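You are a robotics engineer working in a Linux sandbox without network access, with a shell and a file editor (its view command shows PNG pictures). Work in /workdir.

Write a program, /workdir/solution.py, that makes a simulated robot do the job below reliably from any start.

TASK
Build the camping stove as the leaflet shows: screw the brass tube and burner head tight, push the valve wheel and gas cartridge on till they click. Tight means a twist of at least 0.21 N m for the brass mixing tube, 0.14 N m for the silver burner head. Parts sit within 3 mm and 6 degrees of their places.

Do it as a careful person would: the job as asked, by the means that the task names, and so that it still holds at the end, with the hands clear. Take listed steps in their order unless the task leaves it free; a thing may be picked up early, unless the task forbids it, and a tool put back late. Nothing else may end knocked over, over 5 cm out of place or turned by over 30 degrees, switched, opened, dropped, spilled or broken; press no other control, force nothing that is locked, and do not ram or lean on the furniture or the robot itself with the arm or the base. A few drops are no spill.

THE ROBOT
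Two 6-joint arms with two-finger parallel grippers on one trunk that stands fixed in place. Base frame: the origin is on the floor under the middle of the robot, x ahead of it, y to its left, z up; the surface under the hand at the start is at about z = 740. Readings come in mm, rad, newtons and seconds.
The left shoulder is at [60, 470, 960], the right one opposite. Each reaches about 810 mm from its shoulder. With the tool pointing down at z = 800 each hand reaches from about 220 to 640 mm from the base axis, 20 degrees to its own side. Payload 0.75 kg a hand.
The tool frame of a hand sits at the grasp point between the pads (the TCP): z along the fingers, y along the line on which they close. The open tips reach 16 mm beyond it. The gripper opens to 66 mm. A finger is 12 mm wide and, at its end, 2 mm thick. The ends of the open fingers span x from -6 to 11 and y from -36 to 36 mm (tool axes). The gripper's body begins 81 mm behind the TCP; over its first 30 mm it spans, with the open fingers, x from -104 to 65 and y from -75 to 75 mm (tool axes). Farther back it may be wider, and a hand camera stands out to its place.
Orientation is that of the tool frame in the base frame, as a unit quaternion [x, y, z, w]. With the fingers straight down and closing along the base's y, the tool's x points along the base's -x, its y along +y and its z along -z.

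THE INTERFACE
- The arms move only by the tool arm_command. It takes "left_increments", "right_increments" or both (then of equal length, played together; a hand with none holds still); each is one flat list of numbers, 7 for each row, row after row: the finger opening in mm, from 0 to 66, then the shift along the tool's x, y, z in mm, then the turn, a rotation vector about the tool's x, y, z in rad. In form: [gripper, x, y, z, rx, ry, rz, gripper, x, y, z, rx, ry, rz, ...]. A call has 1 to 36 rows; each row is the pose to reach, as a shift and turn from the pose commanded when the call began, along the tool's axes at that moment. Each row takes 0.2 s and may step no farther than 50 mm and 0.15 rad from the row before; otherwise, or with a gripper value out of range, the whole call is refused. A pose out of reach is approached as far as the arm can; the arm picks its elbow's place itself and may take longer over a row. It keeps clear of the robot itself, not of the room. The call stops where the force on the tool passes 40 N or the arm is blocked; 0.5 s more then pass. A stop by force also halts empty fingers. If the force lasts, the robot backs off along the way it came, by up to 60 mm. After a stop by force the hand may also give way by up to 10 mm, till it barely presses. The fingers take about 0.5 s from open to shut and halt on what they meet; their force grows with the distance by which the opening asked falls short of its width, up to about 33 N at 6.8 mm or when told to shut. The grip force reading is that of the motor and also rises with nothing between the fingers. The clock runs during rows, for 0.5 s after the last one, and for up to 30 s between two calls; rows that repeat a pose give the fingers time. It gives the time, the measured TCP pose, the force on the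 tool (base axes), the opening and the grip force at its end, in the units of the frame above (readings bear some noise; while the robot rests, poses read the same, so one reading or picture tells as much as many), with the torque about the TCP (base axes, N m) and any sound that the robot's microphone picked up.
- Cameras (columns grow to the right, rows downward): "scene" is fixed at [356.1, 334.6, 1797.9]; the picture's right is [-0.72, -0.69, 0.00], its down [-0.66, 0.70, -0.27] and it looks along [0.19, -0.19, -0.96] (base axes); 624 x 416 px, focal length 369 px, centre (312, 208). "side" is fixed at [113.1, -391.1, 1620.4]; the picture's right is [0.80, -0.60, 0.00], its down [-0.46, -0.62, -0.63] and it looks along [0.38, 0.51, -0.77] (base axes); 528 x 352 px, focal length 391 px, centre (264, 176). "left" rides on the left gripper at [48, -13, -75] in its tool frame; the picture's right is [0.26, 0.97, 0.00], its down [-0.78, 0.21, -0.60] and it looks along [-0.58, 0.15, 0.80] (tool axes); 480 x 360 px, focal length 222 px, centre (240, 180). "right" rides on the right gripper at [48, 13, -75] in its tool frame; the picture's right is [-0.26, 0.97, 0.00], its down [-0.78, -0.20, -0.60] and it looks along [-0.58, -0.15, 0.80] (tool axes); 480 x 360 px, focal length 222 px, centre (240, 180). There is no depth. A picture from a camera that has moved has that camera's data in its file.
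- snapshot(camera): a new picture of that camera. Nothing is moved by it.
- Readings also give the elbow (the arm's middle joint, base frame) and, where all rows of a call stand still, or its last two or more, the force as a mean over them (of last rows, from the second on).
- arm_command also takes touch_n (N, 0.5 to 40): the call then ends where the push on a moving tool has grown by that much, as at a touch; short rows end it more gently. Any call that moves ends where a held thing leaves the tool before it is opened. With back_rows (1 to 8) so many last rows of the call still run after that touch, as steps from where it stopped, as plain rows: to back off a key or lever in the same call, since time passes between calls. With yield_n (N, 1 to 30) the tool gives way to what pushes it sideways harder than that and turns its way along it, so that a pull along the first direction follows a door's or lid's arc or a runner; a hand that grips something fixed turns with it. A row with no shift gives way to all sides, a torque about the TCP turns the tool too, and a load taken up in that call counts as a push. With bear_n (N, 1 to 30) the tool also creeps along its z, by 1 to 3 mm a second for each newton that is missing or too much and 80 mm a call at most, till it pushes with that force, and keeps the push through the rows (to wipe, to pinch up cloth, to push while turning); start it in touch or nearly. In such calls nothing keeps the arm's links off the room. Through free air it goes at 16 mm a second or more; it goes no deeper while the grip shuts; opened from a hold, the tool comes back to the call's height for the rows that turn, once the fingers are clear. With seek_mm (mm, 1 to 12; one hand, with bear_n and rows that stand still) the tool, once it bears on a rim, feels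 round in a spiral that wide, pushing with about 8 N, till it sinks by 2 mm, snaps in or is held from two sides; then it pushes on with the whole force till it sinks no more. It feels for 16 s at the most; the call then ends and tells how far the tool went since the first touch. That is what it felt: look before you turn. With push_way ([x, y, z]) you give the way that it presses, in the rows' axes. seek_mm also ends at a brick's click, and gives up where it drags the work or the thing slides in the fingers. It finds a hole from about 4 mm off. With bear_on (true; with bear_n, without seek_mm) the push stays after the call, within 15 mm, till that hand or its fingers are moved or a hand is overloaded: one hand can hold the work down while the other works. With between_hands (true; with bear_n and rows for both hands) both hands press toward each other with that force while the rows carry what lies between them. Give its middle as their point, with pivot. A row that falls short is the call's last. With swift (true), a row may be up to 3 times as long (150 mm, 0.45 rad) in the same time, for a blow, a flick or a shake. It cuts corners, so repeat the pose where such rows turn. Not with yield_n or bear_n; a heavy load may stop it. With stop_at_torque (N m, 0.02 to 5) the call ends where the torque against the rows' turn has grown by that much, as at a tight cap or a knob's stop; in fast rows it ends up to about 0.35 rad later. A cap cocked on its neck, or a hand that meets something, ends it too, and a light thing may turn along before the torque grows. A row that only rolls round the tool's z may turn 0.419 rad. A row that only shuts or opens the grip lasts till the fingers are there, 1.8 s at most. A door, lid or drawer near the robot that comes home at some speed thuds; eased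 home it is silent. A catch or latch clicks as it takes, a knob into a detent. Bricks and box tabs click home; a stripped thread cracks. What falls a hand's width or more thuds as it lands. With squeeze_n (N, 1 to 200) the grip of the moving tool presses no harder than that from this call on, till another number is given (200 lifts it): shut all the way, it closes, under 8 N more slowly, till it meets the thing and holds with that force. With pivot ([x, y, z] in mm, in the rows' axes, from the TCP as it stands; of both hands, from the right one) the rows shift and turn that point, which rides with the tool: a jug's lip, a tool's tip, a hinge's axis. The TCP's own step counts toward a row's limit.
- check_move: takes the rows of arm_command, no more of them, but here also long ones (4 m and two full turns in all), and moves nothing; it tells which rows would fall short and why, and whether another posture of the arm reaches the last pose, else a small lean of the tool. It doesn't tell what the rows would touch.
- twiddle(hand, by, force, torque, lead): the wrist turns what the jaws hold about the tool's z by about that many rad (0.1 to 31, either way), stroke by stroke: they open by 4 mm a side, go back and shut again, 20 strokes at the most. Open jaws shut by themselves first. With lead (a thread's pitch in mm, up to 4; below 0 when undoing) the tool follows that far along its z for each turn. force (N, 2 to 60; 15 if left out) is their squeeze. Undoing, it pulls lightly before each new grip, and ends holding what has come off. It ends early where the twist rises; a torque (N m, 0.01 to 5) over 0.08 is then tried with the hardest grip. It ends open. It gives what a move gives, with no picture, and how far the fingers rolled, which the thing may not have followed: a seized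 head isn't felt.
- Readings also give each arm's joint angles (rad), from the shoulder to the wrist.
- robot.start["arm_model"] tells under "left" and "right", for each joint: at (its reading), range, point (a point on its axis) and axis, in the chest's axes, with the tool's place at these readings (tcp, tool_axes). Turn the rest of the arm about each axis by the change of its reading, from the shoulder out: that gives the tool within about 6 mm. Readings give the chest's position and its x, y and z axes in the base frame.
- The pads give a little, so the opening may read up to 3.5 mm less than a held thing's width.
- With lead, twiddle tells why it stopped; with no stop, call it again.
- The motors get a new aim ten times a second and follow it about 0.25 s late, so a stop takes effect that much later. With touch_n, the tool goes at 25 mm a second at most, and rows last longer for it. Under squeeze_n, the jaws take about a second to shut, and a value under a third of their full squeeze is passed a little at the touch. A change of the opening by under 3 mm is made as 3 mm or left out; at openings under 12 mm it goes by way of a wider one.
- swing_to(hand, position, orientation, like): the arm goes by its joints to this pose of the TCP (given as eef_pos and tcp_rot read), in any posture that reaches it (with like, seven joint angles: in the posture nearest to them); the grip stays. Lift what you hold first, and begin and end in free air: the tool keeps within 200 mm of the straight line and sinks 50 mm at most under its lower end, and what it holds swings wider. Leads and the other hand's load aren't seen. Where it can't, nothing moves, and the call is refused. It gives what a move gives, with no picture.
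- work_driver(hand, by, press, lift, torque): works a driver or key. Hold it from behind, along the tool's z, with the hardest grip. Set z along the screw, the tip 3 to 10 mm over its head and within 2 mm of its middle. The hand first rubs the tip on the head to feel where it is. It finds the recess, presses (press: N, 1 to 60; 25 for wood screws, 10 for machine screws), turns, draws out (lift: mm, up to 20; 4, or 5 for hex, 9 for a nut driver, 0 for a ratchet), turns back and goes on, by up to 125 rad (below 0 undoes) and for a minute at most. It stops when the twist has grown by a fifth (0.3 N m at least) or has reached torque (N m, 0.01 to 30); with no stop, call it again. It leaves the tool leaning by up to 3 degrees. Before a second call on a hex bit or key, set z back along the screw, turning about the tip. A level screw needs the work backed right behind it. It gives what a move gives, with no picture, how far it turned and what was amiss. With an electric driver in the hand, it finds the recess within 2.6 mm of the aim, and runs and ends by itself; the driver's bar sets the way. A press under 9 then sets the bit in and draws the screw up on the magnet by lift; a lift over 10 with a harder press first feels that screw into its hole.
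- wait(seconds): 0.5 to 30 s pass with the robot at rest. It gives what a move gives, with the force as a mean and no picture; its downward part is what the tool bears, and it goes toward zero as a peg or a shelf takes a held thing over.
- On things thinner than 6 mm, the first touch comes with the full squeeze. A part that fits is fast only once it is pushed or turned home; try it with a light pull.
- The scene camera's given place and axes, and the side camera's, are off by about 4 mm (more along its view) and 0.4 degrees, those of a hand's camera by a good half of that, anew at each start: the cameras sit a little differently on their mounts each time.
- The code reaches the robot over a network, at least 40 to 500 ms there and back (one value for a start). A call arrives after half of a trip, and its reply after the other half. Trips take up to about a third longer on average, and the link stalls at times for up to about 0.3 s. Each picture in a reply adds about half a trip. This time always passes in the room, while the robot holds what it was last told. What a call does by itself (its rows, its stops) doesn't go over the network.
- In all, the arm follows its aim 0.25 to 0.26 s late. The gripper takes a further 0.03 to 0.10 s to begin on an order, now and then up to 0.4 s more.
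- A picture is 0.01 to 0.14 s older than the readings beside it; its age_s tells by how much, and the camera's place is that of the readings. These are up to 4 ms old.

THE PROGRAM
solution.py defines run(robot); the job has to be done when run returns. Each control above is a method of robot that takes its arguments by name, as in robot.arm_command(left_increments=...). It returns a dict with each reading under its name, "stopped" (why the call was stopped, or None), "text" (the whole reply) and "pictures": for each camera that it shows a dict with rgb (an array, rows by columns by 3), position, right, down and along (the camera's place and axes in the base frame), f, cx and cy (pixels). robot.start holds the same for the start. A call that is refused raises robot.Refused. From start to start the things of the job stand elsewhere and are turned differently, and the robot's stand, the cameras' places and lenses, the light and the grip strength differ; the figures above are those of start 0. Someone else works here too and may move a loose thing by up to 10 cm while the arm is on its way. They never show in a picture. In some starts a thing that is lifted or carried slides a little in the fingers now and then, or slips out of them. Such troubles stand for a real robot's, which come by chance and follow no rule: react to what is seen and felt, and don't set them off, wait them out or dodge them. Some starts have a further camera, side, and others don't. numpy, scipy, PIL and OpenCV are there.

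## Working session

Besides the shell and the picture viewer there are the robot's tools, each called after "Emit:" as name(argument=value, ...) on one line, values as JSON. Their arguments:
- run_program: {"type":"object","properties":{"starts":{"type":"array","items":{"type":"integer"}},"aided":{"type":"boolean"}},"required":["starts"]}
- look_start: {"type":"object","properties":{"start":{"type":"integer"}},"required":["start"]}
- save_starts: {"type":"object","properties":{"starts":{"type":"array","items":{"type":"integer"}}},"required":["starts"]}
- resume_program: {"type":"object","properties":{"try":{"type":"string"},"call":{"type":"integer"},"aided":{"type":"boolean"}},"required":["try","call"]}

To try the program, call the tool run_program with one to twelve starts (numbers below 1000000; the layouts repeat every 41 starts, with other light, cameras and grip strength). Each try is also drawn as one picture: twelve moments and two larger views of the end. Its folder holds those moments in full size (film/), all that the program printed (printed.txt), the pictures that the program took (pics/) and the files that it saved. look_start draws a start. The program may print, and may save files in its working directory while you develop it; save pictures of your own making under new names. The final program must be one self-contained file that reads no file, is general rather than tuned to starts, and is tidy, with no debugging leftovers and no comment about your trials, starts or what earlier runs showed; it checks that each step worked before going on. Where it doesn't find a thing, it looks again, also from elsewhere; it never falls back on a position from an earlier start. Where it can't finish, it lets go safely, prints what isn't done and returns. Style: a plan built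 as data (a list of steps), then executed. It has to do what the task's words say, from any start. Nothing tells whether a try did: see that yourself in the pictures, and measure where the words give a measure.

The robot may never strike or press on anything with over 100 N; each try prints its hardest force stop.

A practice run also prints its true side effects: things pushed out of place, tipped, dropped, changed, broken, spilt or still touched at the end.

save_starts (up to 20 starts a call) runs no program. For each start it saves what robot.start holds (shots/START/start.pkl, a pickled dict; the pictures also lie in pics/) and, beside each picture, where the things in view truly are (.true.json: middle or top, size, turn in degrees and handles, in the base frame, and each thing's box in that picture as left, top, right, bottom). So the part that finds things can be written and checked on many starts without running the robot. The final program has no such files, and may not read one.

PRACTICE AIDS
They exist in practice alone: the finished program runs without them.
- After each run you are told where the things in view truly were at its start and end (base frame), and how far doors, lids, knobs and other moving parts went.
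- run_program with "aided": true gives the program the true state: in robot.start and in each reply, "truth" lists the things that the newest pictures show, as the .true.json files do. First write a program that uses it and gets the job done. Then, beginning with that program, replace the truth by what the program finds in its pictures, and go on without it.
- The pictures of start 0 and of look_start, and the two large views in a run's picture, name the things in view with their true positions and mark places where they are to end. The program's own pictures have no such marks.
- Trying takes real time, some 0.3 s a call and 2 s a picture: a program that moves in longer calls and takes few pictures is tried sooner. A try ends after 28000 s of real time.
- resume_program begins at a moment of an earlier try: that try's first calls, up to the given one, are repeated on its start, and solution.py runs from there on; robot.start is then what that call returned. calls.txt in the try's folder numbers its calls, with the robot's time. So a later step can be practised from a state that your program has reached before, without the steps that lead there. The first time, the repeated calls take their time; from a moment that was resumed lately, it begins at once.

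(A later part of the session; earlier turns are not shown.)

```bash
cd /workdir; cat src/i_skill.py
```

```text
# ---------------------------------------------------------------- taking and carrying
STAGE = np.array([350.0, 0, 930])  # where one hand shows a part to the other, in the base frame


class Carrier:
    """Takes parts, passes them on and sets them down."""

    def __init__(self, robot):
        self.robot, self.bench = robot, Bench(robot)
        self.things, self.planner, self.finder = self.bench.things, Planner(self.bench), Finder(self.bench)

    def hover(self, arm, T, near=None):
        """Takes a hand through free air to a pose, in a posture like near."""
        if arm.held and arm.held.shape is CARTRIDGE:
            arm.haul()
        q = arm.solve(T, near)
        try:
            if q is None:
                raise Trouble(f"the {arm.side} hand can't reach that far")
            self.bench.travel(arm, q)
        except Trouble:
            self.planner.awkward += [(arm, near)] * (near is not None)
            raise

    def pick(self, thing, way):
        """Takes a part in the planned way: from where it stands, or from the other hand."""
        arm, giver, out = way.arm, thing.holder, way_out(thing)
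        if giver is arm:
            return
        self.seize(thing, way)
        if giver:
            self.withdraw(giver, SORTS[thing.shape].opening)
            self.bench.park(giver)
        elif SORTS[thing.shape].flat:  # straight out from between its neighbours
            arm.glide(pose(3 * out) @ arm.tool(), partly=True, pace=0.4, free=False)
        elif thing.shape is not CARTRIDGE or arm.chain.stretch(arm.chain.tool(arm.q)) < 545:
            arm.glide(pose(out) @ arm.tool(), pace=0.4, free=False)
        NOTE("lifted", thing.T[2, 3], arm.gap)

    def seize(self, thing, way):
        """Shuts a hand on a part."""
        arm, bench, sort, giver = way.arm, self.bench, SORTS[thing.shape], thing.holder
        thing.relabel(way.turn)
        if not giver:
            bench.park(bench.other(arm))
        arm.opening = sort.opening
        self.hover(arm, thing.T @ way.grasp @ shift(z=-45), way.q)
        for back in (12, 0) if sort.flat else (20, 8, 0):
            picture = bench.look(arm)
            # A plate shows only its edge from here; the fingers will set it straight.
            support = sort.flat or bench.measure(arm, picture, thing, sort.doubt, least=0.35)
            if bench.askew(arm, picture, thing, support):
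                raise Trouble(f"the {thing.name} lies askew")
            if not support:
                thing.lose()
                raise Trouble(f"the {thing.name} isn't where it was")
            arm.glide(thing.T @ way.grasp @ shift(z=-back), pace=0.5)
        arm.settle(thing.T @ way.grasp)
        arm.grip(0)
        NOTE("pick", arm.side, thing.name, "gap", arm.gap, "off", gap(thing.T @ way.grasp, arm.tool()) * [1, 1, 1, 57, 57, 57])
        arm.least_gap = max(0.25, sort.width - 4.5)
        if not arm.least_gap < arm.gap < sort.width + 2:
            if not giver:
                thing.lose()
            raise Trouble(f"the fingers shut to {arm.gap:.0f} mm on the {thing.name}")
        self.take(arm, thing)

    def take(self, arm, thing):
        """Notes that the hand holds a part, which the fingers have centred and set straight."""
        rest = inv(arm.tool()) @ thing.T
        held = put(inv(rest), PADS) * [SORTS[thing.shape].flat, 0, 1]
        at = put(rest, held) * [1, 0, 1]
        rest = pose(R=rot(np.cross(rest[:3, 1] * np.sign(rest[1, 1]), EY))) @ rest
        rest[:3, 3] += at - put(rest, held)
        thing.bearer, thing.rest, thing.misses, arm.held = arm, rest, [], thing
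        thing.cov = self.in_hand(thing, 0.6, 0.8)

    def in_hand(self, thing, slide, swing):
        """The doubt about a held part that may slide (mm) and swing (degrees) between the pads."""
        return carried(spread(slide, 0.2, slide, 0.3, swing, 0.3), pose(-PADS) @ thing.rest)

    def check_hold(self, arm, picture, slide=1.2):
        """Sees how the held part sits in the fingers: about as it did, or slid. A plate shows only its edge."""
        thing = arm.held
        doubts = [(0.3, 0.4)] if SORTS[thing.shape].flat else [(slide, 2.5), (4, 7)]
        doubts = [self.in_hand(thing, *doubt) for doubt in doubts]
        if self.bench.askew(arm, picture, thing, self.bench.measure(arm, picture, thing, *doubts, least=0.33)):
            thing.misses = []
            raise Trouble(f"the {thing.name} sits askew in the fingers")

    def check_slide(self, arm, picture):
        """Sees by a held plate's edge whether it has slid down in the fingers; then it has to be shown anew."""
        thing = arm.held
        firm, slid = (self.bench.fit(arm, picture, thing, cov=thing.cov + self.in_hand(thing, *doubt))
                      for doubt in ((0.3, 0.4), (5, 3)))
        if slid.count >= 15 and slid.support > firm.support + 0.11 and slid.x[2] < -2 and thing.slides < 3:
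            NOTE("slid", firm.support, slid.support, slid.x * [1, 1, 1, 57, 57, 57])
            thing.rest, thing.cov, thing.misses = thing.rest @ nudge(slid.x), slid.cov, []
            thing.slides += 1
            raise Trouble(f"the {thing.name} has slid in the fingers")

    def show(self, thing):
        """Holds a plate up for the other hand's camera, which sees its face, and so how it sits in the fingers."""
        bench, arm = self.bench, thing.holder
        other, point = bench.other(arm), put(inv(arm.board), STAGE)
        tool = pose(point) @ turn(EZ, arm.bearing(point)) @ turn(EY, -0.75) @ DOWN @ shift(z=-25)
        self.hover(arm, tool @ turn(EZ, 0.55 * np.sign(other.chain.shoulder[1])))
        bench.look(arm)
        other.opening = 66.0
        self.hover(other, other.viewing(point, other.bearing(point), 0.65, 205, 140))
        seen = self.read_face(other, bench.look(other), thing)
        bench.park(other)
        if not seen:
            raise Trouble(f"the {thing.name} can't be made out in the hand")

    def read_face(self, arm, picture, thing):
        """Corrects from a hand's picture how a plate sits in the other hand; tells whether it was made out."""
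        across, held, found = spread(0.8, 0.8, 0.8, 0.4, 0.4, 0.4), thing.rest, []
        for swing in (0, 20, -20, 40, -40):
            with self.bench.supposing({thing: pose(PADS) @ turn(EY, swing * DEG) @ pose(-PADS) @ held}):
                doubts = [thing.cov + self.in_hand(thing, slide, 2.5 * slide) for slide in (0.5, 1.5, 5)]
                found += [(self.bench.fit(arm, picture, thing, cov=doubt + 2 * across), thing.rest, doubts)
                          for doubt in doubts]
            fit, rest, doubts = max(found, key=lambda entry: entry[0].merit)
            if fit.support > 0.62:
                break
        TRACE("shown", arm, fit)
        if fit.support < 0.5:
            return False
        odds = [-fit.x @ np.linalg.solve(d + across, fit.x) - np.linalg.slogdet(d + across)[1] for d in doubts]
        doubt = doubts[-1 if swing else np.argmax(odds)]
        gain = doubt @ np.linalg.inv(doubt + across + fit.cov)
        NOTE("  shown", swing, [d is doubt for d in doubts].index(True), gain @ fit.x * [1, 1, 1, 57, 57, 57])
        thing.rest, thing.cov = rest @ nudge(gain @ fit.x), doubt - gain @ doubt
        if doubt is not doubts[0]:
            thing.misses = []
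        return True

    def withdraw(self, arm, opening):
        """Opens the hand and backs it away; off the cartridge, which it barely clears, squarely and in short steps."""
        arm.held = None
        arm.relax()
        arm.grip(opening)
        PEEK(self, arm, "open")
        start = tool = arm.tool()
        can = self.things["cartridge"].T
        if CARTRIDGE.distance(put(inv(can) @ tool, [PADS]), 5) < 5:
            away = unit(can[:3, 2] * (can[:3, 2] @ tool[:3, 2]) - tool[:3, 2])
            for far in range(3, 31, 3):
                tool = pose(away * far) @ start
                arm.settle(tool, slack=(1.5, 0.4, 1.5), tries=3)
                NOTE("  step", far, gap(tool, arm.tool()) * [1, 1, 1, 57, 57, 57], arm.sounds)
        arm.glide(tool @ shift(z=-45), partly=True, pace=0.5, free=False)

    def let_go(self, thing, bearer, cov, T):
        arm = thing.holder
        thing.lay(bearer, cov, T)
        self.withdraw(arm, SORTS[thing.shape].opening)

    def set_down(self, thing, way):
        """Stands the held part on the board."""
        arm = way.arm
        self.hover(arm, pose(LIFT) @ way.T @ inv(thing.rest), way.q)
        self.check_hold(arm, self.bench.look(arm))
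        arm.glide(shift(z=5) @ way.T @ inv(thing.rest), pace=0.5)
        for depth in (3, 6, 9):
            arm.glide(shift(z=-depth) @ way.T @ inv(thing.rest), pace=0.25, free=False)
            if thing.T[2, 3] - way.T[2, 3] > 2 - depth:
                break
        NOTE("set down", thing.name, gap(way.T, thing.T))
        if thing.T[2, 3] - way.T[2, 3] > 6 and not SORTS[thing.shape].flat:
            self.planner.blocked.append((way.T[:3, 3], 90))
            raise Trouble(f"the {thing.name} doesn't come down on the board")
        self.let_go(thing, None, spread(2, 2, 0.2, 0.2, 0.2, 2), pose([*thing.T[:2, 3], way.T[2, 3]], way.T[:3, :3]))

    def pass_on(self, thing, giving, taking):
        """Hands a part from one hand to the other."""
        self.hover(giving.arm, giving.T @ inv(thing.rest), giving.q)
        self.check_hold(giving.arm, self.bench.look(giving.arm))
        self.pick(thing, taking)

    def fetch(self, thing, seat):
        """Gets a part into a hand that can bring it to its seat; gives the way to hold it there."""
        planner, flat = self.planner, SORTS[thing.shape].flat
        sets = planner.options(thing, seat.T, seat.out)
        for way in sets.values():
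            way.cost += 2.5 * (flat and blind(way.grasp))
        for patience in (3, 50, 50, 50, 50):
            if flat and thing.holder:
                self.show(thing)
            takes = planner.takes(thing)
            if not takes or not sets:
                break
            cost, take, way = planner.direct(takes, planner.carries(thing, seat.T, seat.out) if thing.holder else sets)
            if cost > patience + easiest(takes) + easiest(sets):
                relay, first, stop = (planner.meeting if flat else planner.halt)(thing, takes, sets)
                NOTE("relay", relay, "direct", cost)
                if relay + 1 < cost:
                    self.pick(thing, first)
                    if flat:
                        self.pass_on(thing, *stop)
                    else:
                        self.set_down(thing, stop)
                    continue
            if not take:
                break
            NOTE("direct", cost, "stretch", way.arm.chain.stretch(way.arm.chain.tool(way.q)), "tilt", np.arccos(-way.grasp[2, 2]) / DEG, "lean", way.lean[0, 2] / DEG)
            if thing.holder:
                return way
            self.pick(thing, take)
        raise Trouble(f"no hand can bring the {thing.name} to its place")


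# ---------------------------------------------------------------- fitting parts together
NESTED = spread(0.7, 0.7, 0.4, 0.15, 0.15, 0.5)
JOLTED = spread(2, 2, 2, 2.5, 1, 1.5)


class Seat:
    """Where a part belongs on its bearer. It meets the rim that high (mm along z), and is inside below that.

    coaxing lists the moves that lead it over the rim: to a depth (with a turn), or with a force.
    play is how far (degrees) it may lean to one side; not to two at once.
    """

    def __init__(self, bearer, rest, rim, inside, coaxing, play=5.3):
        self.bearer, self.rest, self.rim, self.inside = bearer, rest, rim, inside
        self.coaxing, self.play = coaxing, play
        self.lift, self.lean = LIFT * (1 - self.T[2, 2]), np.eye(4)
        self.out = self.T[:3, 2] * (rim + 8) + self.lift

    @property
    def T(self):
        return self.bearer.T @ self.rest

    def at(self, spot, height, angle=0.0):
        """The pose of a part on its way in: at a spot beside the axis, at a height, turned by an angle."""
        return self.T @ shift(*spot, height) @ turn(EZ, angle) @ self.lean

    def contains(self, thing, reach=None):
        return np.linalg.norm(gap(self.T, thing.T)[:3]) < (reach or self.rim)

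    def holds(self, off, lenience):
        """Whether a part that is off its seat by this shift and turn counts as sitting right."""
        lean = np.abs(off[3:5]) / DEG / self.play
        return (np.abs(off[:3]) < lenience * np.array([2.5, 2.5, 2.0])).all() and lean.max() < 1.42 * lenience \
            and np.hypot(*lean.clip(0, 1)) < 0.87 + 0.26 * lenience


class Fitter(Carrier):
    """Leads parts into their seats and brings them home."""

    def sight(self, arm, seat):
        """Looks where the stove is; gives the picture."""
        bench = self.bench
        picture = bench.look(arm)
        bench.measure(arm, picture, self.things["body"], NESTED, JOLTED, least=0.4)
        if seat.bearer.shape is DISH:
            bench.measure(arm, picture, seat.bearer, spread(0.2, 0.2, 0.1, 0.1, 0.1, 0.5), least=0.4)
        return picture

    def take_aim(self, thing, seat, slide):
        """Looks where the stove is and how the held part sits in the fingers."""
        picture = self.sight(thing.holder, seat)
        if SORTS[thing.shape].flat:
            self.check_slide(thing.holder, picture)
        self.check_hold(thing.holder, picture, slide)

    def toward(self, thing, seat, aim, height, angle=0.0, **options):
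        """Brings the held part to a spot beside its seat's axis; gives where it is then."""
        thing.holder.glide(seat.at(aim, height, angle) @ inv(thing.rest), partly=True, **options)
        NOTE("  toward", aim, height, "->", gap(seat.T, thing.T) * [1, 1, 1, 57, 57, 57], thing.holder.reading("wrist_force"))
        return gap(seat.T, thing.T)[:3]

    def push(self, thing, seat, force, down=0.0):
        """Pushes the held part along its seat's axis with a force, and down with another; gives where it is then."""
        arm, at = thing.holder, gap(seat.T, thing.T)
        q = arm.solve(seat.at(at[:2] / 2, at[2] - 1) @ inv(thing.rest), arm.q)
        point = put(thing.rest, put(inv(thing.rest), PADS) * EZ)
        arm.bear(arm.q if q is None else q, -force * seat.T[:3, 2] - down * EZ, point)
        NOTE("  push", force, down, "->", gap(seat.T, thing.T) * [1, 1, 1, 57, 57, 57], arm.reading("wrist_force"), arm.reading("moment"))
        return gap(seat.T, thing.T)[:3]

    def gate(self, thing, way, seat):
        """The tool's pose from which the held part goes straight toward its seat; as far out as is easy."""
        arm = way.arm
        for far, lean in ((60, 0), (45, 0), (30, 0), (16, 0), (20, 7), (20, -7), (8, 0)):
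            T = pose(seat.lift) @ seat.at((0, 0), seat.rim + far) @ turn(EY, lean * DEG) @ inv(thing.rest)
            q = arm.solve(T, way.q)
            if q is not None and (far < 30 or self.planner.strain(arm, q) < self.planner.strain(arm, way.q) + 1
                                  and self.bench.clearance(arm, q, load=(thing.shape, thing.rest)) > 7):
                break
        return T

    def likeliest(self, thing):
        """Where the seat's axis most likely lies, given the spots at which the part has stood on the rim."""
        spots = lattice((-6, 6), (-6, 6), 0, 0.25)[..., :2]
        play = np.array([1.7 if SORTS[thing.shape].flat else 1.2, 1.2])
        odds = (1 + ((spots / play) ** 2).sum(2)) ** -2
        for at in thing.misses:
            odds *= 1 - 0.65 * np.exp(-(((spots - at) / play) ** 4).sum(2))
        return spots.reshape(-1, 2)[cv2.GaussianBlur(odds, (0, 0), 3.5).argmax()]

    def insert(self, thing, way, seat):
        """Leads the held part into its seat. Where it stands on the rim, the next likeliest spot is tried."""
        arm, flat, drift = way.arm, SORTS[thing.shape].flat, np.zeros(2)
        thing.relabel(inv(way.turn))
        seat.lean = way.lean
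        self.hover(arm, self.gate(thing, way, seat), way.q)
        self.take_aim(thing, seat, 1.2)
        self.toward(thing, seat, drift, seat.rim + 10, pace=0.4)
        for n in range(2 if flat else 8):
            aim, stops = self.likeliest(thing), []
            self.toward(thing, seat, aim - drift, seat.rim + 5, pace=0.3)
            self.take_aim(thing, seat, 0.4 if n else 1.2)
            arm.settle(seat.at(aim - drift, seat.rim + 3), thing.rest, slack=(0.6, 0.45, 1.5))
            NOTE("  try", n, aim, drift, gap(seat.T, thing.T)[:3])
            for kind, amount, angle in seat.coaxing:
                if kind == "depth":
                    stops.append(self.toward(thing, seat, aim - drift, seat.rim - amount, angle, pace=0.2, free=False))
                else:
                    stops.append(self.push(thing, seat, amount, seat.lift[2] / 7))
                if stops[-1][2] < seat.inside:
                    # A plate may have gone down beside its socket.
                    if not flat or abs(stops[-1][1]) < 2.7:
                        return
                    break
            thing.misses += [at[:2] for at in stops]
            drift = (drift + 0.4 * (stops[0][:2] - aim).clip(-2, 2)).clip(-2, 2)
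            arm.relax()
            self.toward(thing, seat, stops[0][:2] / (1 + flat), seat.rim + 11, pace=0.4, free=False)
            if flat and abs(stops[-1][2] - seat.rim) > 2.5:  # it has moved in the fingers
                break
        raise Trouble(f"the {thing.name} doesn't go into its seat")

    def regrips(self, thing, seat):
        """The ways to take a part in its seat.

        A leaning plate may be taken as if it stood straight; the hand should then have the reach to set it so.
        """
        flat = SORTS[thing.shape].flat
        for cost, place in [(0, thing.T)] + [(2, pose(thing.T[:3, 3], seat.T[:3, :3]))] * flat:
            righted = seat.T @ turn(EY, gap(thing.T, place)[4])
            for way in self.planner.options(thing, place, 0 * LIFT).values():
                way.cost += cost + 12 * (flat and way.arm.solve(righted @ way.turn @ way.grasp, way.q) is None)
                way.grasp = inv(thing.T @ way.turn) @ way.T @ way.grasp
                yield way

    def hold(self, thing, seat):
        """Sees to it that a hand holds a part in its seat."""
        if not thing.holder:
            way = min(self.regrips(thing, seat), key=lambda way: way.cost, default=None)
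            if way is None:
                raise Trouble(f"no hand gets at the {thing.name}")
            NOTE("regrip", way.arm.side, way.cost, way.q)
            self.seize(thing, way)
            thing.relabel(inv(way.turn))

    def leave(self, thing, seat):
        """Lets go of a part in its seat, and sees that it stays there; if in doubt, from other sides too."""
        arm = thing.holder
        self.let_go(thing, seat.bearer, SORTS[thing.shape].doubt, seat.T)
        found = [self.seat_fit(arm, self.sight(arm, seat), thing, seat)]
        if found[0] is None or not seat.holds(found[0], 1.5):
            found = self.look_round(arm, {thing: seat})[thing]
        if not self.judge(thing, seat, found):
            raise Trouble(f"the {thing.name} doesn't sit right")

    def seat_fit(self, arm, picture, thing, seat):
        """How far a part is off its seat by a picture, or None; a plate has the play to lean to either side."""
        pivot, flat = shift(z=4), SORTS[thing.shape].flat
        doubt = carried(spread(0.6, 0.4, 1 if flat else 2.5, 1.5, 4, 1.0), inv(pivot))
        fits = [self.bench.fit(arm, picture, thing, seat.T @ pivot @ turn(EX, lean * DEG) @ inv(pivot), doubt)
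                for lean in ((-4.5, 0, 4.5) if flat else (0,))]
        fit = max(fits, key=lambda fit: fit.support)
        TRACE(thing.name, arm, fit)
        NOTE("seated", thing.name, gap(seat.T, arm.camera() @ fit.T) * [1, 1, 1, 57, 57, 57], np.sqrt(np.diag(fit.cov)[[2, 4]]) * [1, 57], fit.support)
        return gap(seat.T, arm.camera() @ fit.T) if fit.support > (0.56 if flat else 0.42) and fit.count > 20 else None

    def look_round(self, arm, seats):
        """Looks at some parts in their seats from above and from two sides; gives what each view tells of each."""
        bench, found = self.bench, {thing: [] for thing in seats}
        point = np.mean([seat.T[:3, 3] for seat in seats.values()], 0) + [0, 0, 30]
        bench.park(bench.other(arm))
        arm.opening = 66.0
        for heading, tilt in ((0.8, 0.2), (0, -0.4), (-0.8, 0.2)):
            if bench.visit(arm, point, heading, tilt, 190):
                picture = self.sight(arm, next(iter(seats.values())))
                for thing, seat in seats.items():
                    found[thing].append(self.seat_fit(arm, picture, thing, seat))
        return found

    def judge(self, thing, seat, found):
        """Notes where a part is by some views, and tells whether it sits right."""
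        seen = [off for off in found if off is not None]
        if not seen:
            thing.lose()
            return False
        off = np.median(seen, 0)
        thing.lay(seat.bearer, spread(0.4, 0.4, 0.4, 1, 1, 0.5), seat.T @ nudge(off))
        NOTE("judged", thing.name, off * [1, 1, 1, 57, 57, 57], len(seen))
        return seat.holds(off, 1 if len(seen) > 1 else 1.5)

    def lay_in(self, thing, seat):
        """Lets a part down to the floor of its seat, and sets it straight there."""
        self.hold(thing, seat)
        if SORTS[thing.shape].flat:
            for depth in (1, 3):
                if self.toward(thing, seat, gap(seat.T, thing.T)[:2] / 3, -depth, pace=0.2, free=False)[2] < 2:
                    break
        else:
            self.push(thing, seat, 5)
        self.leave(thing, seat)

    def screw_on(self, thing, seat, thread, twist, least):
        """Stands a part on its thread and screws it down, if possible to twist, and at least to least (N m)."""
        if thing.holder:
            self.push(thing, seat, 5)
            self.let_go(thing, seat.bearer, spread(0.3, 0.3, 1, 0.3, 0.3, 0.01), seat.T @ shift(z=thread))
        reached = self.screw(thing, seat, twist)
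        NOTE("most", reached)
        if reached < least:
            raise Trouble(f"the {thing.name} has only come to {reached:.2f} N m")
        thing.lay(seat.bearer, FIRM, seat.T)

    def swing(self, arm, axis, tool, start, end, **options):
        """Takes the tool round the z axis of a frame, between two angles from its pose tool."""
        q, path = arm.q, []
        for angle in np.linspace(start, end, int(abs(end - start) / 0.05) + 2)[1:]:
            q = arm.solve(axis @ turn(EZ, angle) @ inv(axis) @ tool, q)
            if q is None:
                break
            path.append(q)
        if path:
            arm.follow(path, **options)

    def twist(self, arm):
        """The twist that the hand puts on an upright part: the torque on its last joint, less the friction."""
        along = arm.chain.tool(arm.q)[:3, 2]
        torques = [arm.reading("moment") @ along]
        while abs(np.mean(torques)) > 0.15 + 0.025 * len(torques) and len(torques) < 6:
            arm.note(self.robot.wait(seconds=0.5))
            torques.append(arm.reading("moment") @ along)
        return (np.mean(torques) * np.sign(along[2]) - 0.04) / abs(along[2])

    def screw(self, thing, seat, goal):
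        """Turns a part on its thread, stroke by stroke, till the twist is goal; gives the most that it was."""
        sort, bench = SORTS[thing.shape], self.bench
        _, way, span = self.planner.stroke(thing)
        if way is None:
            raise Trouble(f"no hand can turn the {thing.name}")
        arm, most, spent = way.arm, 0.0, 0.0
        NOTE("stroke", arm.side, span, "tilt", np.arccos(-way.grasp[2, 2]) / DEG, way.q)
        bench.park(bench.other(arm))
        arm.opening = sort.opening
        self.hover(arm, way.T @ way.grasp @ shift(z=-15), way.q)
        for _ in range(int(45 / span)):
            if not bench.measure(arm, self.sight(arm, seat), thing, spread(0.2, 0.2, 1, 0.3, 0.3, 0.01), least=0.33):
                thing.lose()
                raise Trouble(f"the {thing.name} isn't on its thread")
            height, axis = gap(seat.T, thing.T)[2], pose(thing.T[:3, 3])
            tool = axis @ way.turn @ way.grasp
            arm.glide(tool, pace=0.4)
            arm.settle(tool)
            arm.grip(0)
            angle = twist = 0.0
            while angle < span and most < goal:
                step = min(1.0 if height > 3 else 0.15 if twist > 0.09 else 0.35, span - angle + 1e-6)
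                pressed = shift(z=-3 if height > 1.5 else -1) @ tool
                self.swing(arm, axis, pressed, -angle, -angle - step, pace=0.6, free=False)
                angle, twist = angle + step, self.twist(arm)
                NOTE("   turn", angle, "h", height, "twist", twist, "lag", (arm.aim - arm.q - arm.lag[:, 0])[5] * 1e3, gap(axis @ turn(EZ, -angle) @ inv(axis) @ tool, arm.tool())[:3], arm.reading("wrist_force"))
                spent += step * (twist > 0.12)
                if height < 2.8 or spent > 1.5:
                    most = max(most, twist)
            arm.relax()
            arm.grip(sort.opening)
            if most >= goal or spent > 3:
                break
            self.swing(arm, axis, shift(z=1) @ tool, -angle, 0)
        self.withdraw(arm, sort.opening)
        return most

    def click_on(self, thing, seat):
        """Leaves the wheel on its stem and pushes it home."""
        if thing.holder:
            self.toward(thing, seat, (0, 0), -1, pace=0.2, free=False)
            self.let_go(thing, seat.bearer, FIRM, seat.T)
        if not self.bench.snapped():
            self.thumb(thing, seat)
        if not self.bench.snapped():
            raise Trouble(f"the {thing.name} doesn't click")
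        thing.lay(seat.bearer, FIRM, seat.T)
        self.bed(seat)

    def thumb(self, thing, seat):
        """Pushes on the wheel's top with shut fingers till it snaps.

        The stove gives way till its gas socket rests on the board, and is eased back afterward.
        """
        way = min(self.planner.options(thing, thing.T, 0 * LIFT).values(), key=lambda way: way.cost, default=None)
        if way is None:
            raise Trouble(f"no hand can push the {thing.name}")
        arm, R, hinge = way.arm, (way.T @ way.grasp)[:3, :3], seat.bearer.T @ shift(0, -50, 4)
        tip = np.array([3.2 - np.clip(30 * R[2, 0], -5.7, 5.7), 0, 17])

        def touching(lean, depth):
            top = put(hinge @ turn(EX, lean * DEG) @ inv(hinge) @ thing.T, (0, 0, 16.85 - depth))
            return pose(top - R @ tip, R)

        self.bench.park(self.bench.other(arm))
        arm.opening = SORTS[thing.shape].opening
        self.hover(arm, touching(0, -25), way.q)
        if not self.bench.measure(arm, self.sight(arm, seat), thing, spread(0.5, 0.5, 1.5, 0.5, 0.5, 0.01), least=0.3):
            thing.lose()
            raise Trouble(f"the {thing.name} isn't on its stem")
        arm.grip(0)
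        arm.glide(touching(0, -5), pace=0.4)
        arm.settle(touching(0, -5))
        with suppress(Stopped):
            for lean in (0, 3, 6, 9):
                arm.glide(touching(lean, 2), pace=0.2, free=False)
            q = arm.q
            for force in range(12, 40, 3):
                if not self.bench.snapped():
                    arm.bear(q, rot(EX * 5 * DEG) @ -EZ * force, tip)
                    NOTE("  thumb", force, gap(arm.tool(q), arm.tool())[:3], arm.reading("wrist_force"))
        arm.relax()
        for lean, depth in ((6, -1), (3, -1), (0, -1), (0, -30)):
            arm.glide(touching(lean, depth), pace=0.2 if depth > -5 else 0.5, free=False)

    def bed(self, seat):
        """Sees that the stove has come down level in its nest; if it has stuck, presses on the dish's far side."""
        bench, arm, body = self.bench, self.bench.left, seat.bearer
        bench.park(bench.right)
        arm.opening = 66.0
        bench.visit(arm, np.array([0, 10, 30]), -0.4, 0.2, 200)
        bench.measure(arm, bench.look(arm), body, JOLTED, least=0.4)
        NOTE("bed", gap(np.eye(4), body.T) * [1, 1, 1, 57, 57, 57])
        if body.T[2, 1] > 1.3 * DEG:
            spot = put(body.T, (0, 46, 53))
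            tools = (pinch(spot, -tilt * DEG, arm.bearing(spot)) for tilt in range(0, 41, 10))
            tool = min(tools, key=lambda T: self.planner.strain(arm, arm.solve(shift(z=-10) @ T)))
            arm.opening = 0.0
            self.hover(arm, shift(z=30) @ tool)
            with suppress(Stopped):
                for height in (4, -8, -16):
                    arm.glide(shift(z=height) @ tool, pace=0.3, free=height > 0)
                    NOTE("  press", height, arm.tool()[:3, 3] - tool[:3, 3], arm.reading("wrist_force"))
            arm.relax()
            arm.glide(shift(z=30) @ tool, pace=0.4, free=False)
            raise Trouble("the stove had stuck aslant in its nest")

    def plug_in(self, thing, seat):
        """Pushes the cartridge till it snaps home, and lays it on the board.

        It is held down meanwhile, or it would prise the stove up out of its nest.
        """
        self.hold(thing, seat)
        for force in (8, 11, 14, *range(17, 46, 4)):
            if self.bench.snapped() or gap(seat.T, thing.T)[2] < -10:
                break
            with suppress(Stopped):
                self.push(thing, seat, force, max(3.5, force / 4))
        if not self.bench.snapped():
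            raise Trouble(f"the {thing.name} doesn't click")
        PEEK(self, thing.holder, "snapped")
        for force, down in ((2, 12), (0, 12), (0, 4)):
            self.push(thing, seat, force, down)
        PEEK(self, thing.holder, "eased")
        self.leave(thing, seat)
        if not self.bench.snapped():
            raise Trouble(f"the {thing.name} has come off again")
        if abs(seat.bearer.T[2, 1]) > 1.2 * DEG:
            raise Trouble("the stove has stuck aslant in its nest")
```

```bash
cd /workdir; cat src/g_grasp.py; cat src/j_plan.py
```

```text
# ---------------------------------------------------------------- choosing hands and grasps
LIFT = np.array([0, 0, 22.0])
PADS = np.array([3.0, 0, 13])
LYING = spread(1.0, 1.0, 0.2, 0.2, 0.2, 1.0)
RACKED = carried(spread(0.5, 0.3, 0.2, 4, 0.5, 1.0), shift(z=-4))


def pinch(tip, tilt, heading=0.0):
    """The tool's pose with the middle of the finger ends at tip, leaning about its closing line."""
    return pose(tip) @ turn(EZ, heading) @ turn(EY, tilt) @ DOWN @ shift(-3, 0, -16)


class Sort:
    """A sort of part: its width in the fingers, the opening and the room (mm) to take it with, its grasps as
    (tool pose in the part, cost), how many of its turns look alike, and the poses in which it may lie about.
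    """

    def __init__(self, width, opening, room, grasps, turns, rests=(np.eye(4),), doubt=LYING):
        self.width, self.opening, self.room, self.rests, self.doubt = width, opening, room, rests, doubt
        self.flat = width < 6
        self.least_room = 1 if self.flat else -3  # at a pinch, a finger may brush past something
        self.grasps = sorted(grasps, key=lambda grasp: grasp[1])
        self.turns = [turn(EZ, 2 * np.pi * k / turns) for k in range(turns)]


def swivels(T, angles):
    return [turn(EZ, angle * DEG) @ T for angle in angles]


def round_grasps(middle, least, headings=(0.0,)):
    """Grasps across an upright round part: the pads at height middle, the ends above least."""
    grasps = []
    for tilt in np.arange(-50, 51, 10) * DEG:
        height = max(middle - 8 * np.cos(tilt), least + 6 * abs(np.sin(tilt)))
        for heading in headings:
            tip = rot(EZ * heading) @ [-5 * np.sin(tilt), 0, height]
            grasps.append((pinch(tip, tilt, heading), 6 * tilt ** 2))
    return grasps


def plate_grasps(points, tilts):
    """Grasps of a plate by its faces, with the pads at these (x, z, cost)."""
    return [(pinch((x - 6 * np.sin(tilt), 0, z - 6 * np.cos(tilt)), tilt), cost + 1.5 * tilt ** 2)
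            for x, z, cost in points for tilt in np.array(tilts) * DEG]


def blind(grasp):
    """Whether the fingers hide a plate's foot from the hand's camera in this grasp."""
    foot = put(inv(grasp), [(-8, 0, 0), (8, 0, 0)]) - [48, 0, -75]
    return (np.abs(foot[:, 0] / foot[:, 2] + 0.17) > 0.22).all()


def cartridge_grasps():
    """Grasps across the cartridge; the tool lies at right angles to it or leans along it."""
    return [(shift(z=z) @ turn(EY, np.pi / 2 + tilt) @ shift(z=-beyond) @ pinch((0, 0, 0), 0),
             ((z - 100) / 25) ** 2 + 2 * tilt ** 2 + (14 - beyond) / 4)
            for z in (100, 120, 140) for tilt in np.arange(-45, 46, 15) * DEG for beyond in (14, 9, 5, 3)]


def pot_arm_grasps():
    grasps = plate_grasps([(0, 48, 0), (0, 32, 1), (0, 61, 2)], range(-80, 81, 10))
    return grasps + [(turn(EZ, np.pi) @ G, cost) for G, cost in grasps]


def petal_grasps():
    points = [(0, 38, 0), (0, 48, 1), (15, 41, 2), (-15, 41, 2), (12, 28, 2), (-12, 28, 2)]
    last_resort = [(10, 52, 16), (-10, 52, 16)]
    return plate_grasps(points + last_resort, range(-90, 91, 10))


SORTS = {
    DISH: Sort(54.1, 66, 3, round_grasps(9, 5.6, (0.0, np.pi)), 3, swivels(np.eye(4), range(0, 120, 5))),
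    TUBE: Sort(19.6, 40, 4, round_grasps(16, 6.5), 24),
    HEAD: Sort(42.2, 60, 1.5, round_grasps(6, 2.4, (0.0, 7.5 * DEG)), 24),
    WHEEL: Sort(25, 42, 2.5, round_grasps(11, 3.5), 24),
    POT_ARM: Sort(3, 22, 6, pot_arm_grasps(), 1, doubt=RACKED),
    PETAL: Sort(2, 20, 6, petal_grasps(), 2, doubt=RACKED),
    CARTRIDGE: Sort(65, 66, 4, cartridge_grasps(), 36,
                    swivels(shift(0, 92, 32.5) @ turn(EX, np.pi / 2), range(0, 360, 5)),
                    spread(1, 1, 2, 0.5, 0.5, 0.01)),
}


def way_out(thing):
    """The shift that takes a part clear of what it stands on or in."""
    return LIFT[2] * thing.T[:3, 2] if SORTS[thing.shape].flat and thing.T[2, 2] > 0.8 else LIFT


class Way:
    """How a hand holds a part at some place: which of its like turns, the grasp and the posture."""

    def __init__(self, arm, place, turn, grasp, cost, q):
        self.arm, self.turn, self.grasp, self.cost, self.q = arm, turn, grasp, cost, q
        self.T, self.lean = place @ turn, np.eye(4)


def easiest(ways):
    """The least cost of the ways in a dict."""
    return min((way.cost for way in ways.values()), default=np.inf)


def cheapest(plans):
    """The best of some plans (cost, way, way)."""
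    return min(plans, key=lambda plan: plan[0], default=(np.inf, None, None))


class Planner:
    """Finds the hands, grasps and postures in which a part can be taken, passed on and set down."""

    def __init__(self, bench):
        self.bench = bench
        self.awkward = []  # (arm, posture) that couldn't be got to
        self.blocked = []  # (spot, radius) of the board on which no part is to be stood

    def strain(self, arm, q):
        """The cost of a posture: it grows toward the ends of the arm's reach and of its joints."""
        if q is None:
            return np.inf
        stretch = arm.chain.stretch(arm.chain.tool(q))
        room = np.minimum(q - arm.chain.low, arm.chain.high - q)[[1, 3, 4, 5]].min()
        failures = sum(hand is arm and np.abs(q - bad).max() < 0.3 for hand, bad in self.awkward)
        excesses = [(stretch - 575) / 15, (0.5 - room) / 0.3, (0.5 - abs(q[4])) / 0.3,
                    (90 - arm.chain.elbow_room(q)) / 35]
        return sum(max(0, excess) ** 2 for excess in excesses) + 0.03 * q[5] ** 2 + 0.2 * q[3] ** 2 + 2 * failures

    def way(self, arm, thing, place, turns, grasp, out, back=45):
        """The easiest way to hold a part at a place, in one of these turns, or None.

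        out is the shift (board axes) that takes the part clear; the open hand leaves backward.
        """
        sort, bench = SORTS[thing.shape], self.bench
        ignore = thing, bench.other(arm)
        postures = [(S, arm.solve(place @ S @ grasp)) for S in turns]
        ways = [Way(arm, place, S, grasp, self.strain(arm, q) + 15 * arm.overload(q, thing.shape), q)
                for S, q in postures if q is not None]
        best = None
        for way in sorted(ways, key=lambda way: way.cost):
            if best and way.cost >= best.cost:
                break
            tool = way.T @ grasp
            stops = [(tool @ shift(z=-far), sort.opening) for far in range(0, back + 1, 15)]
            stops += [(pose(out * share) @ tool, sort.width) for share in (1, 0.5) if out.any()]
            room = sort.room
            for T, opening in stops:
                q = arm.solve(T, way.q)
                inside = q is not None and np.abs(q - way.q).max() < 0.7 and arm.chain.elbow_room(q) > 20
                room = bench.clearance(arm, q, opening, ignore=ignore, limit=room) if inside else -np.inf
                if room < sort.least_room:
                    break
            else:
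                way.cost += 4 * (1 - max(room, 1) / sort.room) ** 2 + (room < 1) * (25 - 4 * room)
                best = way if not best or way.cost < best.cost else best
        return best

    def options(self, thing, place, out):
        """The easiest way to hold a part at a place, for each hand and grasp."""
        sort, ways = SORTS[thing.shape], {}
        for arm, (k, (grasp, cost)) in itertools.product(self.bench.arms, enumerate(sort.grasps)):
            way = self.way(arm, thing, place, sort.turns, grasp, out)
            if way:
                way.cost += cost / 2
                ways[arm, k] = way
        return ways

    def carries(self, thing, place, out):
        """The way to bring a held part to a place, if there is one; a plate may come leaning a little."""
        key, ways = (thing.holder, None), []
        for angle in (0, 2.5, -2.5) if SORTS[thing.shape].flat else (0,):
            lean = turn(EY, angle * DEG)
            way = self.way(thing.holder, thing, place @ lean, SORTS[thing.shape].turns, inv(thing.rest), out)
            if way:
                way.cost, way.lean = way.cost + abs(angle) / 3, lean
                ways.append(way)
        return {key: min(ways, key=lambda way: way.cost)} if ways else {}

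    def takes(self, thing):
        """The ways to take a part where it is."""
        if thing.holder:
            return {(thing.holder, None): Way(thing.holder, thing.T, np.eye(4), inv(thing.rest), 0, thing.holder.q)}
        return self.options(thing, thing.T, way_out(thing))

    def direct(self, takes, sets):
        """The best plan to take and set down with the same hand and grasp."""
        return cheapest((takes[key].cost + sets[key].cost, takes[key], sets[key]) for key in takes if key in sets)

    @property
    def spots(self):
        """Spots of the board, those first that are near both shoulders."""
        return sorted((np.array([x, y, 0.0]) for x in range(-135, 136, 10) for y in range(-450, 120, 10)),
                      key=lambda spot: max(arm.distance(spot) for arm in self.bench.arms))

    def free_spots(self, thing):
        """Poses in which a part has room to stand on the board."""
        others = [other for other in self.bench.things.values()
                  if other is not thing and other.shape not in (TABLE, BOARD)]
        given = []
        for spot in self.spots:
            if all(np.linalg.norm(spot - other) > radius for other, radius in given + self.blocked) \
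                    and apart(thing.shape, pose(spot + EZ), RACKS, np.eye(4), 10) >= 10 \
                    and all(apart(thing.shape, pose(spot), other.shape, other.T, 12) >= 12 for other in others):
                given.append((spot, 25))
                yield pose(spot) @ turn(EZ, len(given) * 25 * DEG)

    def halt(self, thing, takes, sets):
        """The best plan to stand a part on the board on its way: (cost, way to take it, way to stand it)."""
        plans = []
        for T in self.free_spots(thing):
            there = self.options(thing, T, LIFT)
            held = self.carries(thing, T, LIFT) if thing.holder else there
            cost, take, set_down = self.direct(takes, held)
            plans.append((cost + self.direct(there, sets)[0], take, set_down))
            if len(plans) >= (5 if cheapest(plans)[0] < 8 else 15):
                break
        return cheapest(plans)

    def meeting(self, thing, takes, sets):
        """The best plan to pass a part on in the air: (cost, way to take it, the two hands' ways there)."""
        sort, plans = SORTS[thing.shape], []
        # If a held part needs a new grasp, the other hand may keep it meanwhile.
        spare = [Way(self.bench.other(thing.holder), thing.T, np.eye(4), grasp, 8 + cost, None)
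                 for grasp, cost in sort.grasps if thing.holder]
        pairs = sorted(((a, b) for a in takes.values() for b in [*sets.values(), *spare] if a.arm is not b.arm),
                       key=lambda pair: pair[0].cost + pair[1].cost)
        # The stages of the exchange: how far back each hand is, and how wide open.
        stages = [(0, 0, sort.width, sort.width)]
        for far in (0, 20):
            stages += [(0, far, sort.width, sort.opening), (far, 0, sort.opening, sort.width)]
        roomy = ((a, b, S) for a, b in pairs for S in sort.turns
                 if np.linalg.norm(put(a.grasp, PADS) - put(S @ b.grasp, PADS)) > 17
                 and all(apart(hand_shape(round(first), 30), a.grasp @ shift(z=-one),
                               hand_shape(round(second)), S @ b.grasp @ shift(z=-two), 6) >= 6
                         for one, two, first, second in stages))
        for a, b, S in itertools.islice(roomy, 10):
            for heading, tilt in itertools.product(range(0, 360, 20), range(-60, 61, 20)):
                T = inv(a.arm.board) @ shift(370, 0, 950) @ turn(EZ, heading * DEG) @ turn(EY, tilt * DEG)
                ways = [Way(way.arm, T, U, way.grasp, 0, way.arm.solve(T @ U @ way.grasp))
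                        for way, U in ((a, np.eye(4)), (b, S))]
                cost = a.cost + b.cost
                for way in ways:
                    along = (way.T @ way.grasp)[:3, 2]
                    cost += self.strain(way.arm, way.q) + 3 * max(0, along[2] + 0.4)
                    cost += 3 * max(0, along[1] * np.sign(way.arm.chain.shoulder[1]) + 0.3)
                plans.append((cost, a, ways))
        return cheapest(plans)

    def stroke(self, thing):
        """The best plan to turn a round part: (cost, way at the start of a stroke, angle of the stroke)."""
        sort, plans = SORTS[thing.shape], []
        place, step = pose(thing.T[:3, 3]), 2 * np.pi / len(sort.turns)
        for arm, (grasp, cost) in itertools.product(self.bench.arms, sort.grasps):
            if cheapest(plans)[0] < cost + 2:
                continue
            ways = [self.way(arm, thing, place, [S], grasp, np.zeros(3), back=15) for S in sort.turns]
            for first, way in enumerate(ways):
                run = [way]
                while way and len(run) < 12:
                    after = ways[first - len(run)]
                    if not after or np.abs(after.q - run[-1].q).max() > 0.6:
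                        break
                    run.append(after)
                    angle = step * (len(run) - 1)
                    plans.append((cost + 6 / angle + max(way.cost for way in run), run[0], angle))
        return cheapest(plans)


# ---------------------------------------------------------------- the job
# Ways to coax a part over its seat's rim: (to a depth in mm, or with a force in N; amount; turn in rad).
STRAIGHT = [("depth", 6, 0), ("depth", 9, 0), ("force", 7, 0)]
GENTLE = [("depth", 6, 0), ("depth", 9, 0)]
TURNING = [("depth", 6, 0), ("depth", 9, -0.12), ("depth", 10, 0.12), ("depth", 10, 0), ("force", 14, 0)]
LEVEL = [("depth", 3, 0), ("force", 3, 0), ("force", 6, 0), ("force", 9, 0)]

# The leaflet's steps: the part, what bears it, its seat (pose, rim, inside, coaxing), and how it is brought home.
Step = namedtuple("Step", "part bearer seat finish options", defaults=[{}])
PLAN = [
    Step("dish", "body", (shift(z=38.44) @ turn(EZ, np.pi / 2), 10.8, 2.5, STRAIGHT), Fitter.lay_in),
    Step("tube", "body", (shift(z=50.44), 12.3, 6.5, TURNING), Fitter.screw_on,
         dict(thread=3.7, twist=0.26, least=0.16)),
    # The head sits on the tube, so its twist goes through the tube's thread, too.
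    Step("head", "body", (shift(z=76.4), 9, 6.9, TURNING), Fitter.screw_on,
         dict(thread=5.5, twist=0.3, least=0.26)),
    Step("wheel", "body", (shift(0, -94.1, 52.6), 9.9, 6, TURNING), Fitter.click_on),
    *[Step(f"pot arm {k + 1}", "dish", (ARM_MOUTHS[j] @ shift(z=-11), 11, 6.3, GENTLE), Fitter.lay_in)
      for k, j in enumerate((2, 0, 1))],
    *[Step(f"petal {k + 1}", "dish", (PETAL_MOUTHS[j] @ shift(z=-10), 10, 5.3, GENTLE), Fitter.lay_in)
      for k, j in enumerate((3, 2, 1, 0, 4, 5))],
    Step("cartridge", "body", (shift(0, -116.6, 33) @ turn(EX, np.pi / 2), 8.3, 6.2, LEVEL, 1.2), Fitter.plug_in),
]


class Builder(Fitter):
    """Gets ready, carries out the steps, and deals with what goes wrong."""

    CORNER = shift(165, -500)  # about which the board swings when it is pulled by its racks
    drawn = False  # whether that has been done

    def prepare(self):
        bench = self.bench
        for arm in bench.arms:
            arm.begin()
        self.finder.find_board()
        self.finder.survey()
        for arm in (bench.right, bench.left):
            self.attempt(lambda: self.calibrate(arm))
        for thing in self.things.values():
            thing.landmark = thing.shape is BOARD
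            if thing.shape in (PETAL, POT_ARM):
                thing.rest = pose(thing.rest[:3, 3])
        if bench.left.board[0, 3] > 490:
            self.draw_near()
        for step in PLAN[1:4]:
            with suppress(Trouble):  # it may lie under the dish
                self.attempt(lambda: self.find(self.things[step.part]), tries=3)
        self.attempt(self.make_room, PLAN[0])

    def calibrate(self, arm):
        """Looks at the stove and the racks from several sides, to learn how the readings err."""
        bench, seen = self.bench, 0
        bench.park(bench.other(arm))
        point = np.array([0, 50 if arm is bench.left else -30, 20])
        for heading, distance in ((0, 340), (1.0, 300), (-1.0, 290), (0, 230), (1.9, 260), (-1.9, 260), (-0.5, 200)):
            seen += bench.visit(arm, point, heading, 0.1, distance) and bench.look(arm).located
        if seen < 3:
            raise Trouble(f"the {arm.side} hand doesn't recognise the stove")

    def find(self, thing):
        """Looks for a loose part; draws the board near if a small one is hard to get at and that would help."""
        self.finder.locate(thing)
        if thing.shape in (TUBE, HEAD, WHEEL) and not self.drawn:
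            board, now = self.bench.left.board, easiest(self.planner.takes(thing))
            self.bench.shift_board(board @ self.CORNER @ turn(EZ, 5 * DEG) @ inv(self.CORNER))
            then = easiest(self.planner.takes(thing))
            self.bench.shift_board(board)
            NOTE("ease", thing.name, now, then)
            if now > max(3.5, then + 1):
                self.draw_near()
                self.finder.locate(thing)

    def draw_near(self):
        """Brings the stove's far side within the hands' reach."""
        self.drawn, first = True, self.finder.cameras[self.finder.fixed[0]]
        try:
            self.attempt(lambda: self.swing_board(first))
        except Trouble as trouble:
            print(f"Going on with the board where it is: {trouble}.")
            self.back_off(None)
        for arm in self.bench.arms:
            self.attempt(lambda: self.calibrate(arm))

    def swing_board(self, first):
        """Swings the board toward the robot by a rack, till the stove has gone 44 mm.

        first is where the scene camera was at first in the board's frame.
        """
        bench, arm, camera = self.bench, self.bench.left, self.finder.fixed[0]
        tool, corner = pinch(ARM_RACKS[-1][:3, 3] + 6.8 * EZ, -0.6, -np.pi / 2), self.CORNER
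        bench.park(bench.right)
        arm.opening = 44.0
        self.hover(arm, tool @ shift(z=-75))
        for back in (20, 0):
            if not bench.look(arm).located and back:
                arm.cov = arm.cov + arm.sliding(3)
                raise Trouble("the board's racks aren't where they were")
            arm.glide(tool @ shift(z=-back), pace=0.5)
        arm.settle(tool)
        arm.grip(0)
        if not 22 < arm.gap < 30:
            raise Trouble("the fingers haven't got the board's rack")
        force, middle, was = 3.0, np.array([0, -34, 0]), self.finder.cameras[camera]
        try:
            for _ in range(40):
                now = self.finder.overview(camera, slid=4)[1]
                left = 44.5 - np.linalg.norm(put(first @ inv(now), middle) - middle)
                NOTE("pull", force, left, gap(inv(first), inv(now))[[0, 1, 5]] * [1, 1, 57], gap(tool, arm.tool()) * [1, 1, 1, 57, 57, 57], arm.reading("wrist_force"), arm.tool()[2, 3] - tool[2, 3])
                before = arm.tool()[:3, 3]
                if left < 2 or force > 25 or np.linalg.norm(before - tool[:3, 3]) > 85:
                    break
                lever, start, step = before - corner[:3, 3], tool[:3, 3] - corner[:3, 3], min(8, 1.3 * left)
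                angle = np.arctan2(np.cross(start, lever)[2], start @ lever) + step / np.linalg.norm(lever)
                q = arm.solve(corner @ turn(EZ, angle) @ inv(corner) @ tool, arm.q)
                if q is None:
                    break
                try:
                    arm.bear(q, force * unit(np.cross(EZ, lever)) - 3 * EZ, PADS, sliding=True)
                    force += 2.4 * (1 - np.linalg.norm(arm.tool()[:3, 3] - before) / step)
                except Stopped:
                    force *= 0.6
            arm.relax()
            arm.grip(44)
        finally:
            now = self.finder.overview(camera, slid=4)[1]
            bench.shift_board(arm.board @ was @ inv(now))
            self.finder.cameras = {camera: now}
            for hand in bench.arms:
                hand.cov = hand.cov + hand.sliding(2)
        arm.glide(arm.tool() @ shift(z=-75), pace=0.5, free=False)

    def seat(self, step):
        return Seat(self.things[step.bearer], *step.seat)

    def move_aside(self, step, spot):
        """Stands a step's part elsewhere, well away from a spot."""
        planner, thing, seat = self.planner, self.things[step.part], self.seat(step)
        planner.blocked.append((spot, 125))
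        _, take, stop = planner.halt(thing, planner.takes(thing), planner.options(thing, seat.T, seat.out))
        planner.blocked.pop()
        NOTE("aside", thing.name, _, stop and stop.T[:2, 3])
        if take:
            self.pick(thing, take)
            self.set_down(thing, stop)
        elif thing.holder:
            raise Trouble(f"there is nowhere to stand the {thing.name}")

    def make_room(self):
        """Moves small parts that the growing stove would bar the way to, or that lie where the dish changes hands."""
        planner, dish, seat = self.planner, self.things["dish"], self.seat(PLAN[0])
        small, built = {self.things[step.part]: step for step in PLAN[1:4]}, {dish: seat.T}
        for thing, step in sorted(small.items(), key=lambda item: not item[0].holder):
            with self.bench.supposing(built):
                later = easiest(planner.takes(thing))
            if thing.holder or not thing.lost and later > min(easiest(planner.takes(thing)) + 3, 20):
                self.move_aside(step, np.zeros(3))
            built[thing] = self.seat(step).T
        sets, halt = planner.options(dish, seat.T, seat.out), planner.spots[0]
        for thing in sorted(small, key=lambda thing: np.linalg.norm(thing.spot - halt)):
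            takes = planner.takes(dish)
            if not takes or thing.lost or planner.direct(takes, sets)[0] < 4 or planner.halt(dish, takes, sets)[0] < 15:
                break
            self.move_aside(small[thing], halt)

    def carry_out(self, step):
        thing, seat = self.things[step.part], self.seat(step)
        NOTE("STEP", step.part)
        reach = seat.inside if step.finish is Fitter.lay_in else seat.rim
        if thing.lost or not (SORTS[thing.shape].flat or thing.holder or seat.contains(thing)):
            self.find(thing)
        if thing.holder or not seat.contains(thing, reach):
            way = self.fetch(thing, seat)
            self.bench.sounds.clear()
            self.insert(thing, way, seat)
        step.finish(self, thing, seat, **step.options)

    def review(self, most):
        """Looks over the plates; gives the steps of those that sit wrong, or tip edgewise by over most degrees."""
        NOTE("STEP", "review")
        steps = {self.things[step.part]: step for step in PLAN if step.bearer == "dish"}
        seats = {thing: self.seat(step) for thing, step in steps.items()}
        found = self.look_round(min(self.bench.arms, key=lambda arm: arm.distance(np.zeros(3))), seats)
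        return [steps[thing] for thing, seat in seats.items()
                if not self.judge(thing, seat, found[thing]) or abs(gap(seat.T, thing.T)[4]) > most * DEG]

    def touch_up(self):
        """Sets right the plates that later steps have jolted in their sockets; gives the steps that stay undone."""
        for most in (2, 2, 6):
            steps = self.attempt(lambda: self.review(most))
            if not steps:
                return steps
            for step in steps:
                try:
                    self.attempt(lambda: self.carry_out(step), step)
                except Trouble as trouble:
                    print(f"Leaving the {step.part}: {trouble}.")
                    self.back_off(step)
                    self.clear_away()
        return self.attempt(lambda: self.review(6))

    def attempt(self, action, step=None, tries=7):
        """Does something, with several attempts if need be."""
        for more in reversed(range(tries)):
            try:
                return action()
            except Trouble as trouble:
                NOTE("TROUBLE", trouble)
                if not more:
                    raise
                print(f"Trying again: {trouble}.")
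                self.back_off(step)

    def back_off(self, step):
        """Takes the hands out of the work; what is held stays held."""
        bench = self.bench
        for arm in sorted(bench.arms, key=lambda arm: arm.held is not None):
            with suppress(Trouble):
                if arm.held:
                    seat = self.seat(step)
                    out = seat.T[:3, 2] if seat.contains(arm.held, seat.rim + 20) else EZ
                    arm.relax()
                    arm.glide(pose(out * (50 if SORTS[arm.held.shape].flat else 25)) @ arm.tool(),
                              partly=True, pace=0.4, free=False)
                elif bench.clearance(arm, arm.q) < 15:
                    self.withdraw(arm, min(66, max(arm.opening, arm.gap + 18)))

    def put_away(self, thing):
        """Stands a held part on a free spot; failing that, lowers it as far as there is room and lets go there."""
        arm = thing.holder
        for T in itertools.islice(self.planner.free_spots(thing), 30):
            for way in self.planner.carries(thing, T @ SORTS[thing.shape].rests[0], LIFT).values():
                with suppress(Trouble):
                    self.set_down(thing, way)
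            if not arm.held:
                return
        path, load = arm.line(shift(z=-thing.height) @ arm.tool())[0], (thing.shape, thing.rest)
        path = list(itertools.takewhile(lambda q: self.bench.clearance(arm, q, load=load) > -2, path))
        if path:
            with suppress(Stopped):
                arm.follow(path, pace=0.3, free=False)
        self.let_go(thing, None, LYING, thing.T)

    def clear_away(self):
        """Puts down what is still held and takes the hands away."""
        for arm in self.bench.arms:
            with suppress(Trouble):
                if arm.held:
                    self.put_away(arm.held)
            with suppress(Trouble):
                self.bench.park(arm)


def run(robot):
    builder, steps = Builder(robot), list(PLAN)
    try:
        builder.prepare()
        while steps:
            builder.attempt(lambda: builder.carry_out(steps[0]), steps[0])
            steps.pop(0)
        undone = [step.part for step in builder.touch_up()]
    except Trouble as trouble:
        print(f"Stopping: {trouble}.")
        builder.back_off(steps[0] if steps else None)
        undone = [step.part for step in steps] + ["the last check"]
    builder.clear_away()
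    print(f"Not done: {', '.join(undone)}." if undone else "The stove is built.")
```

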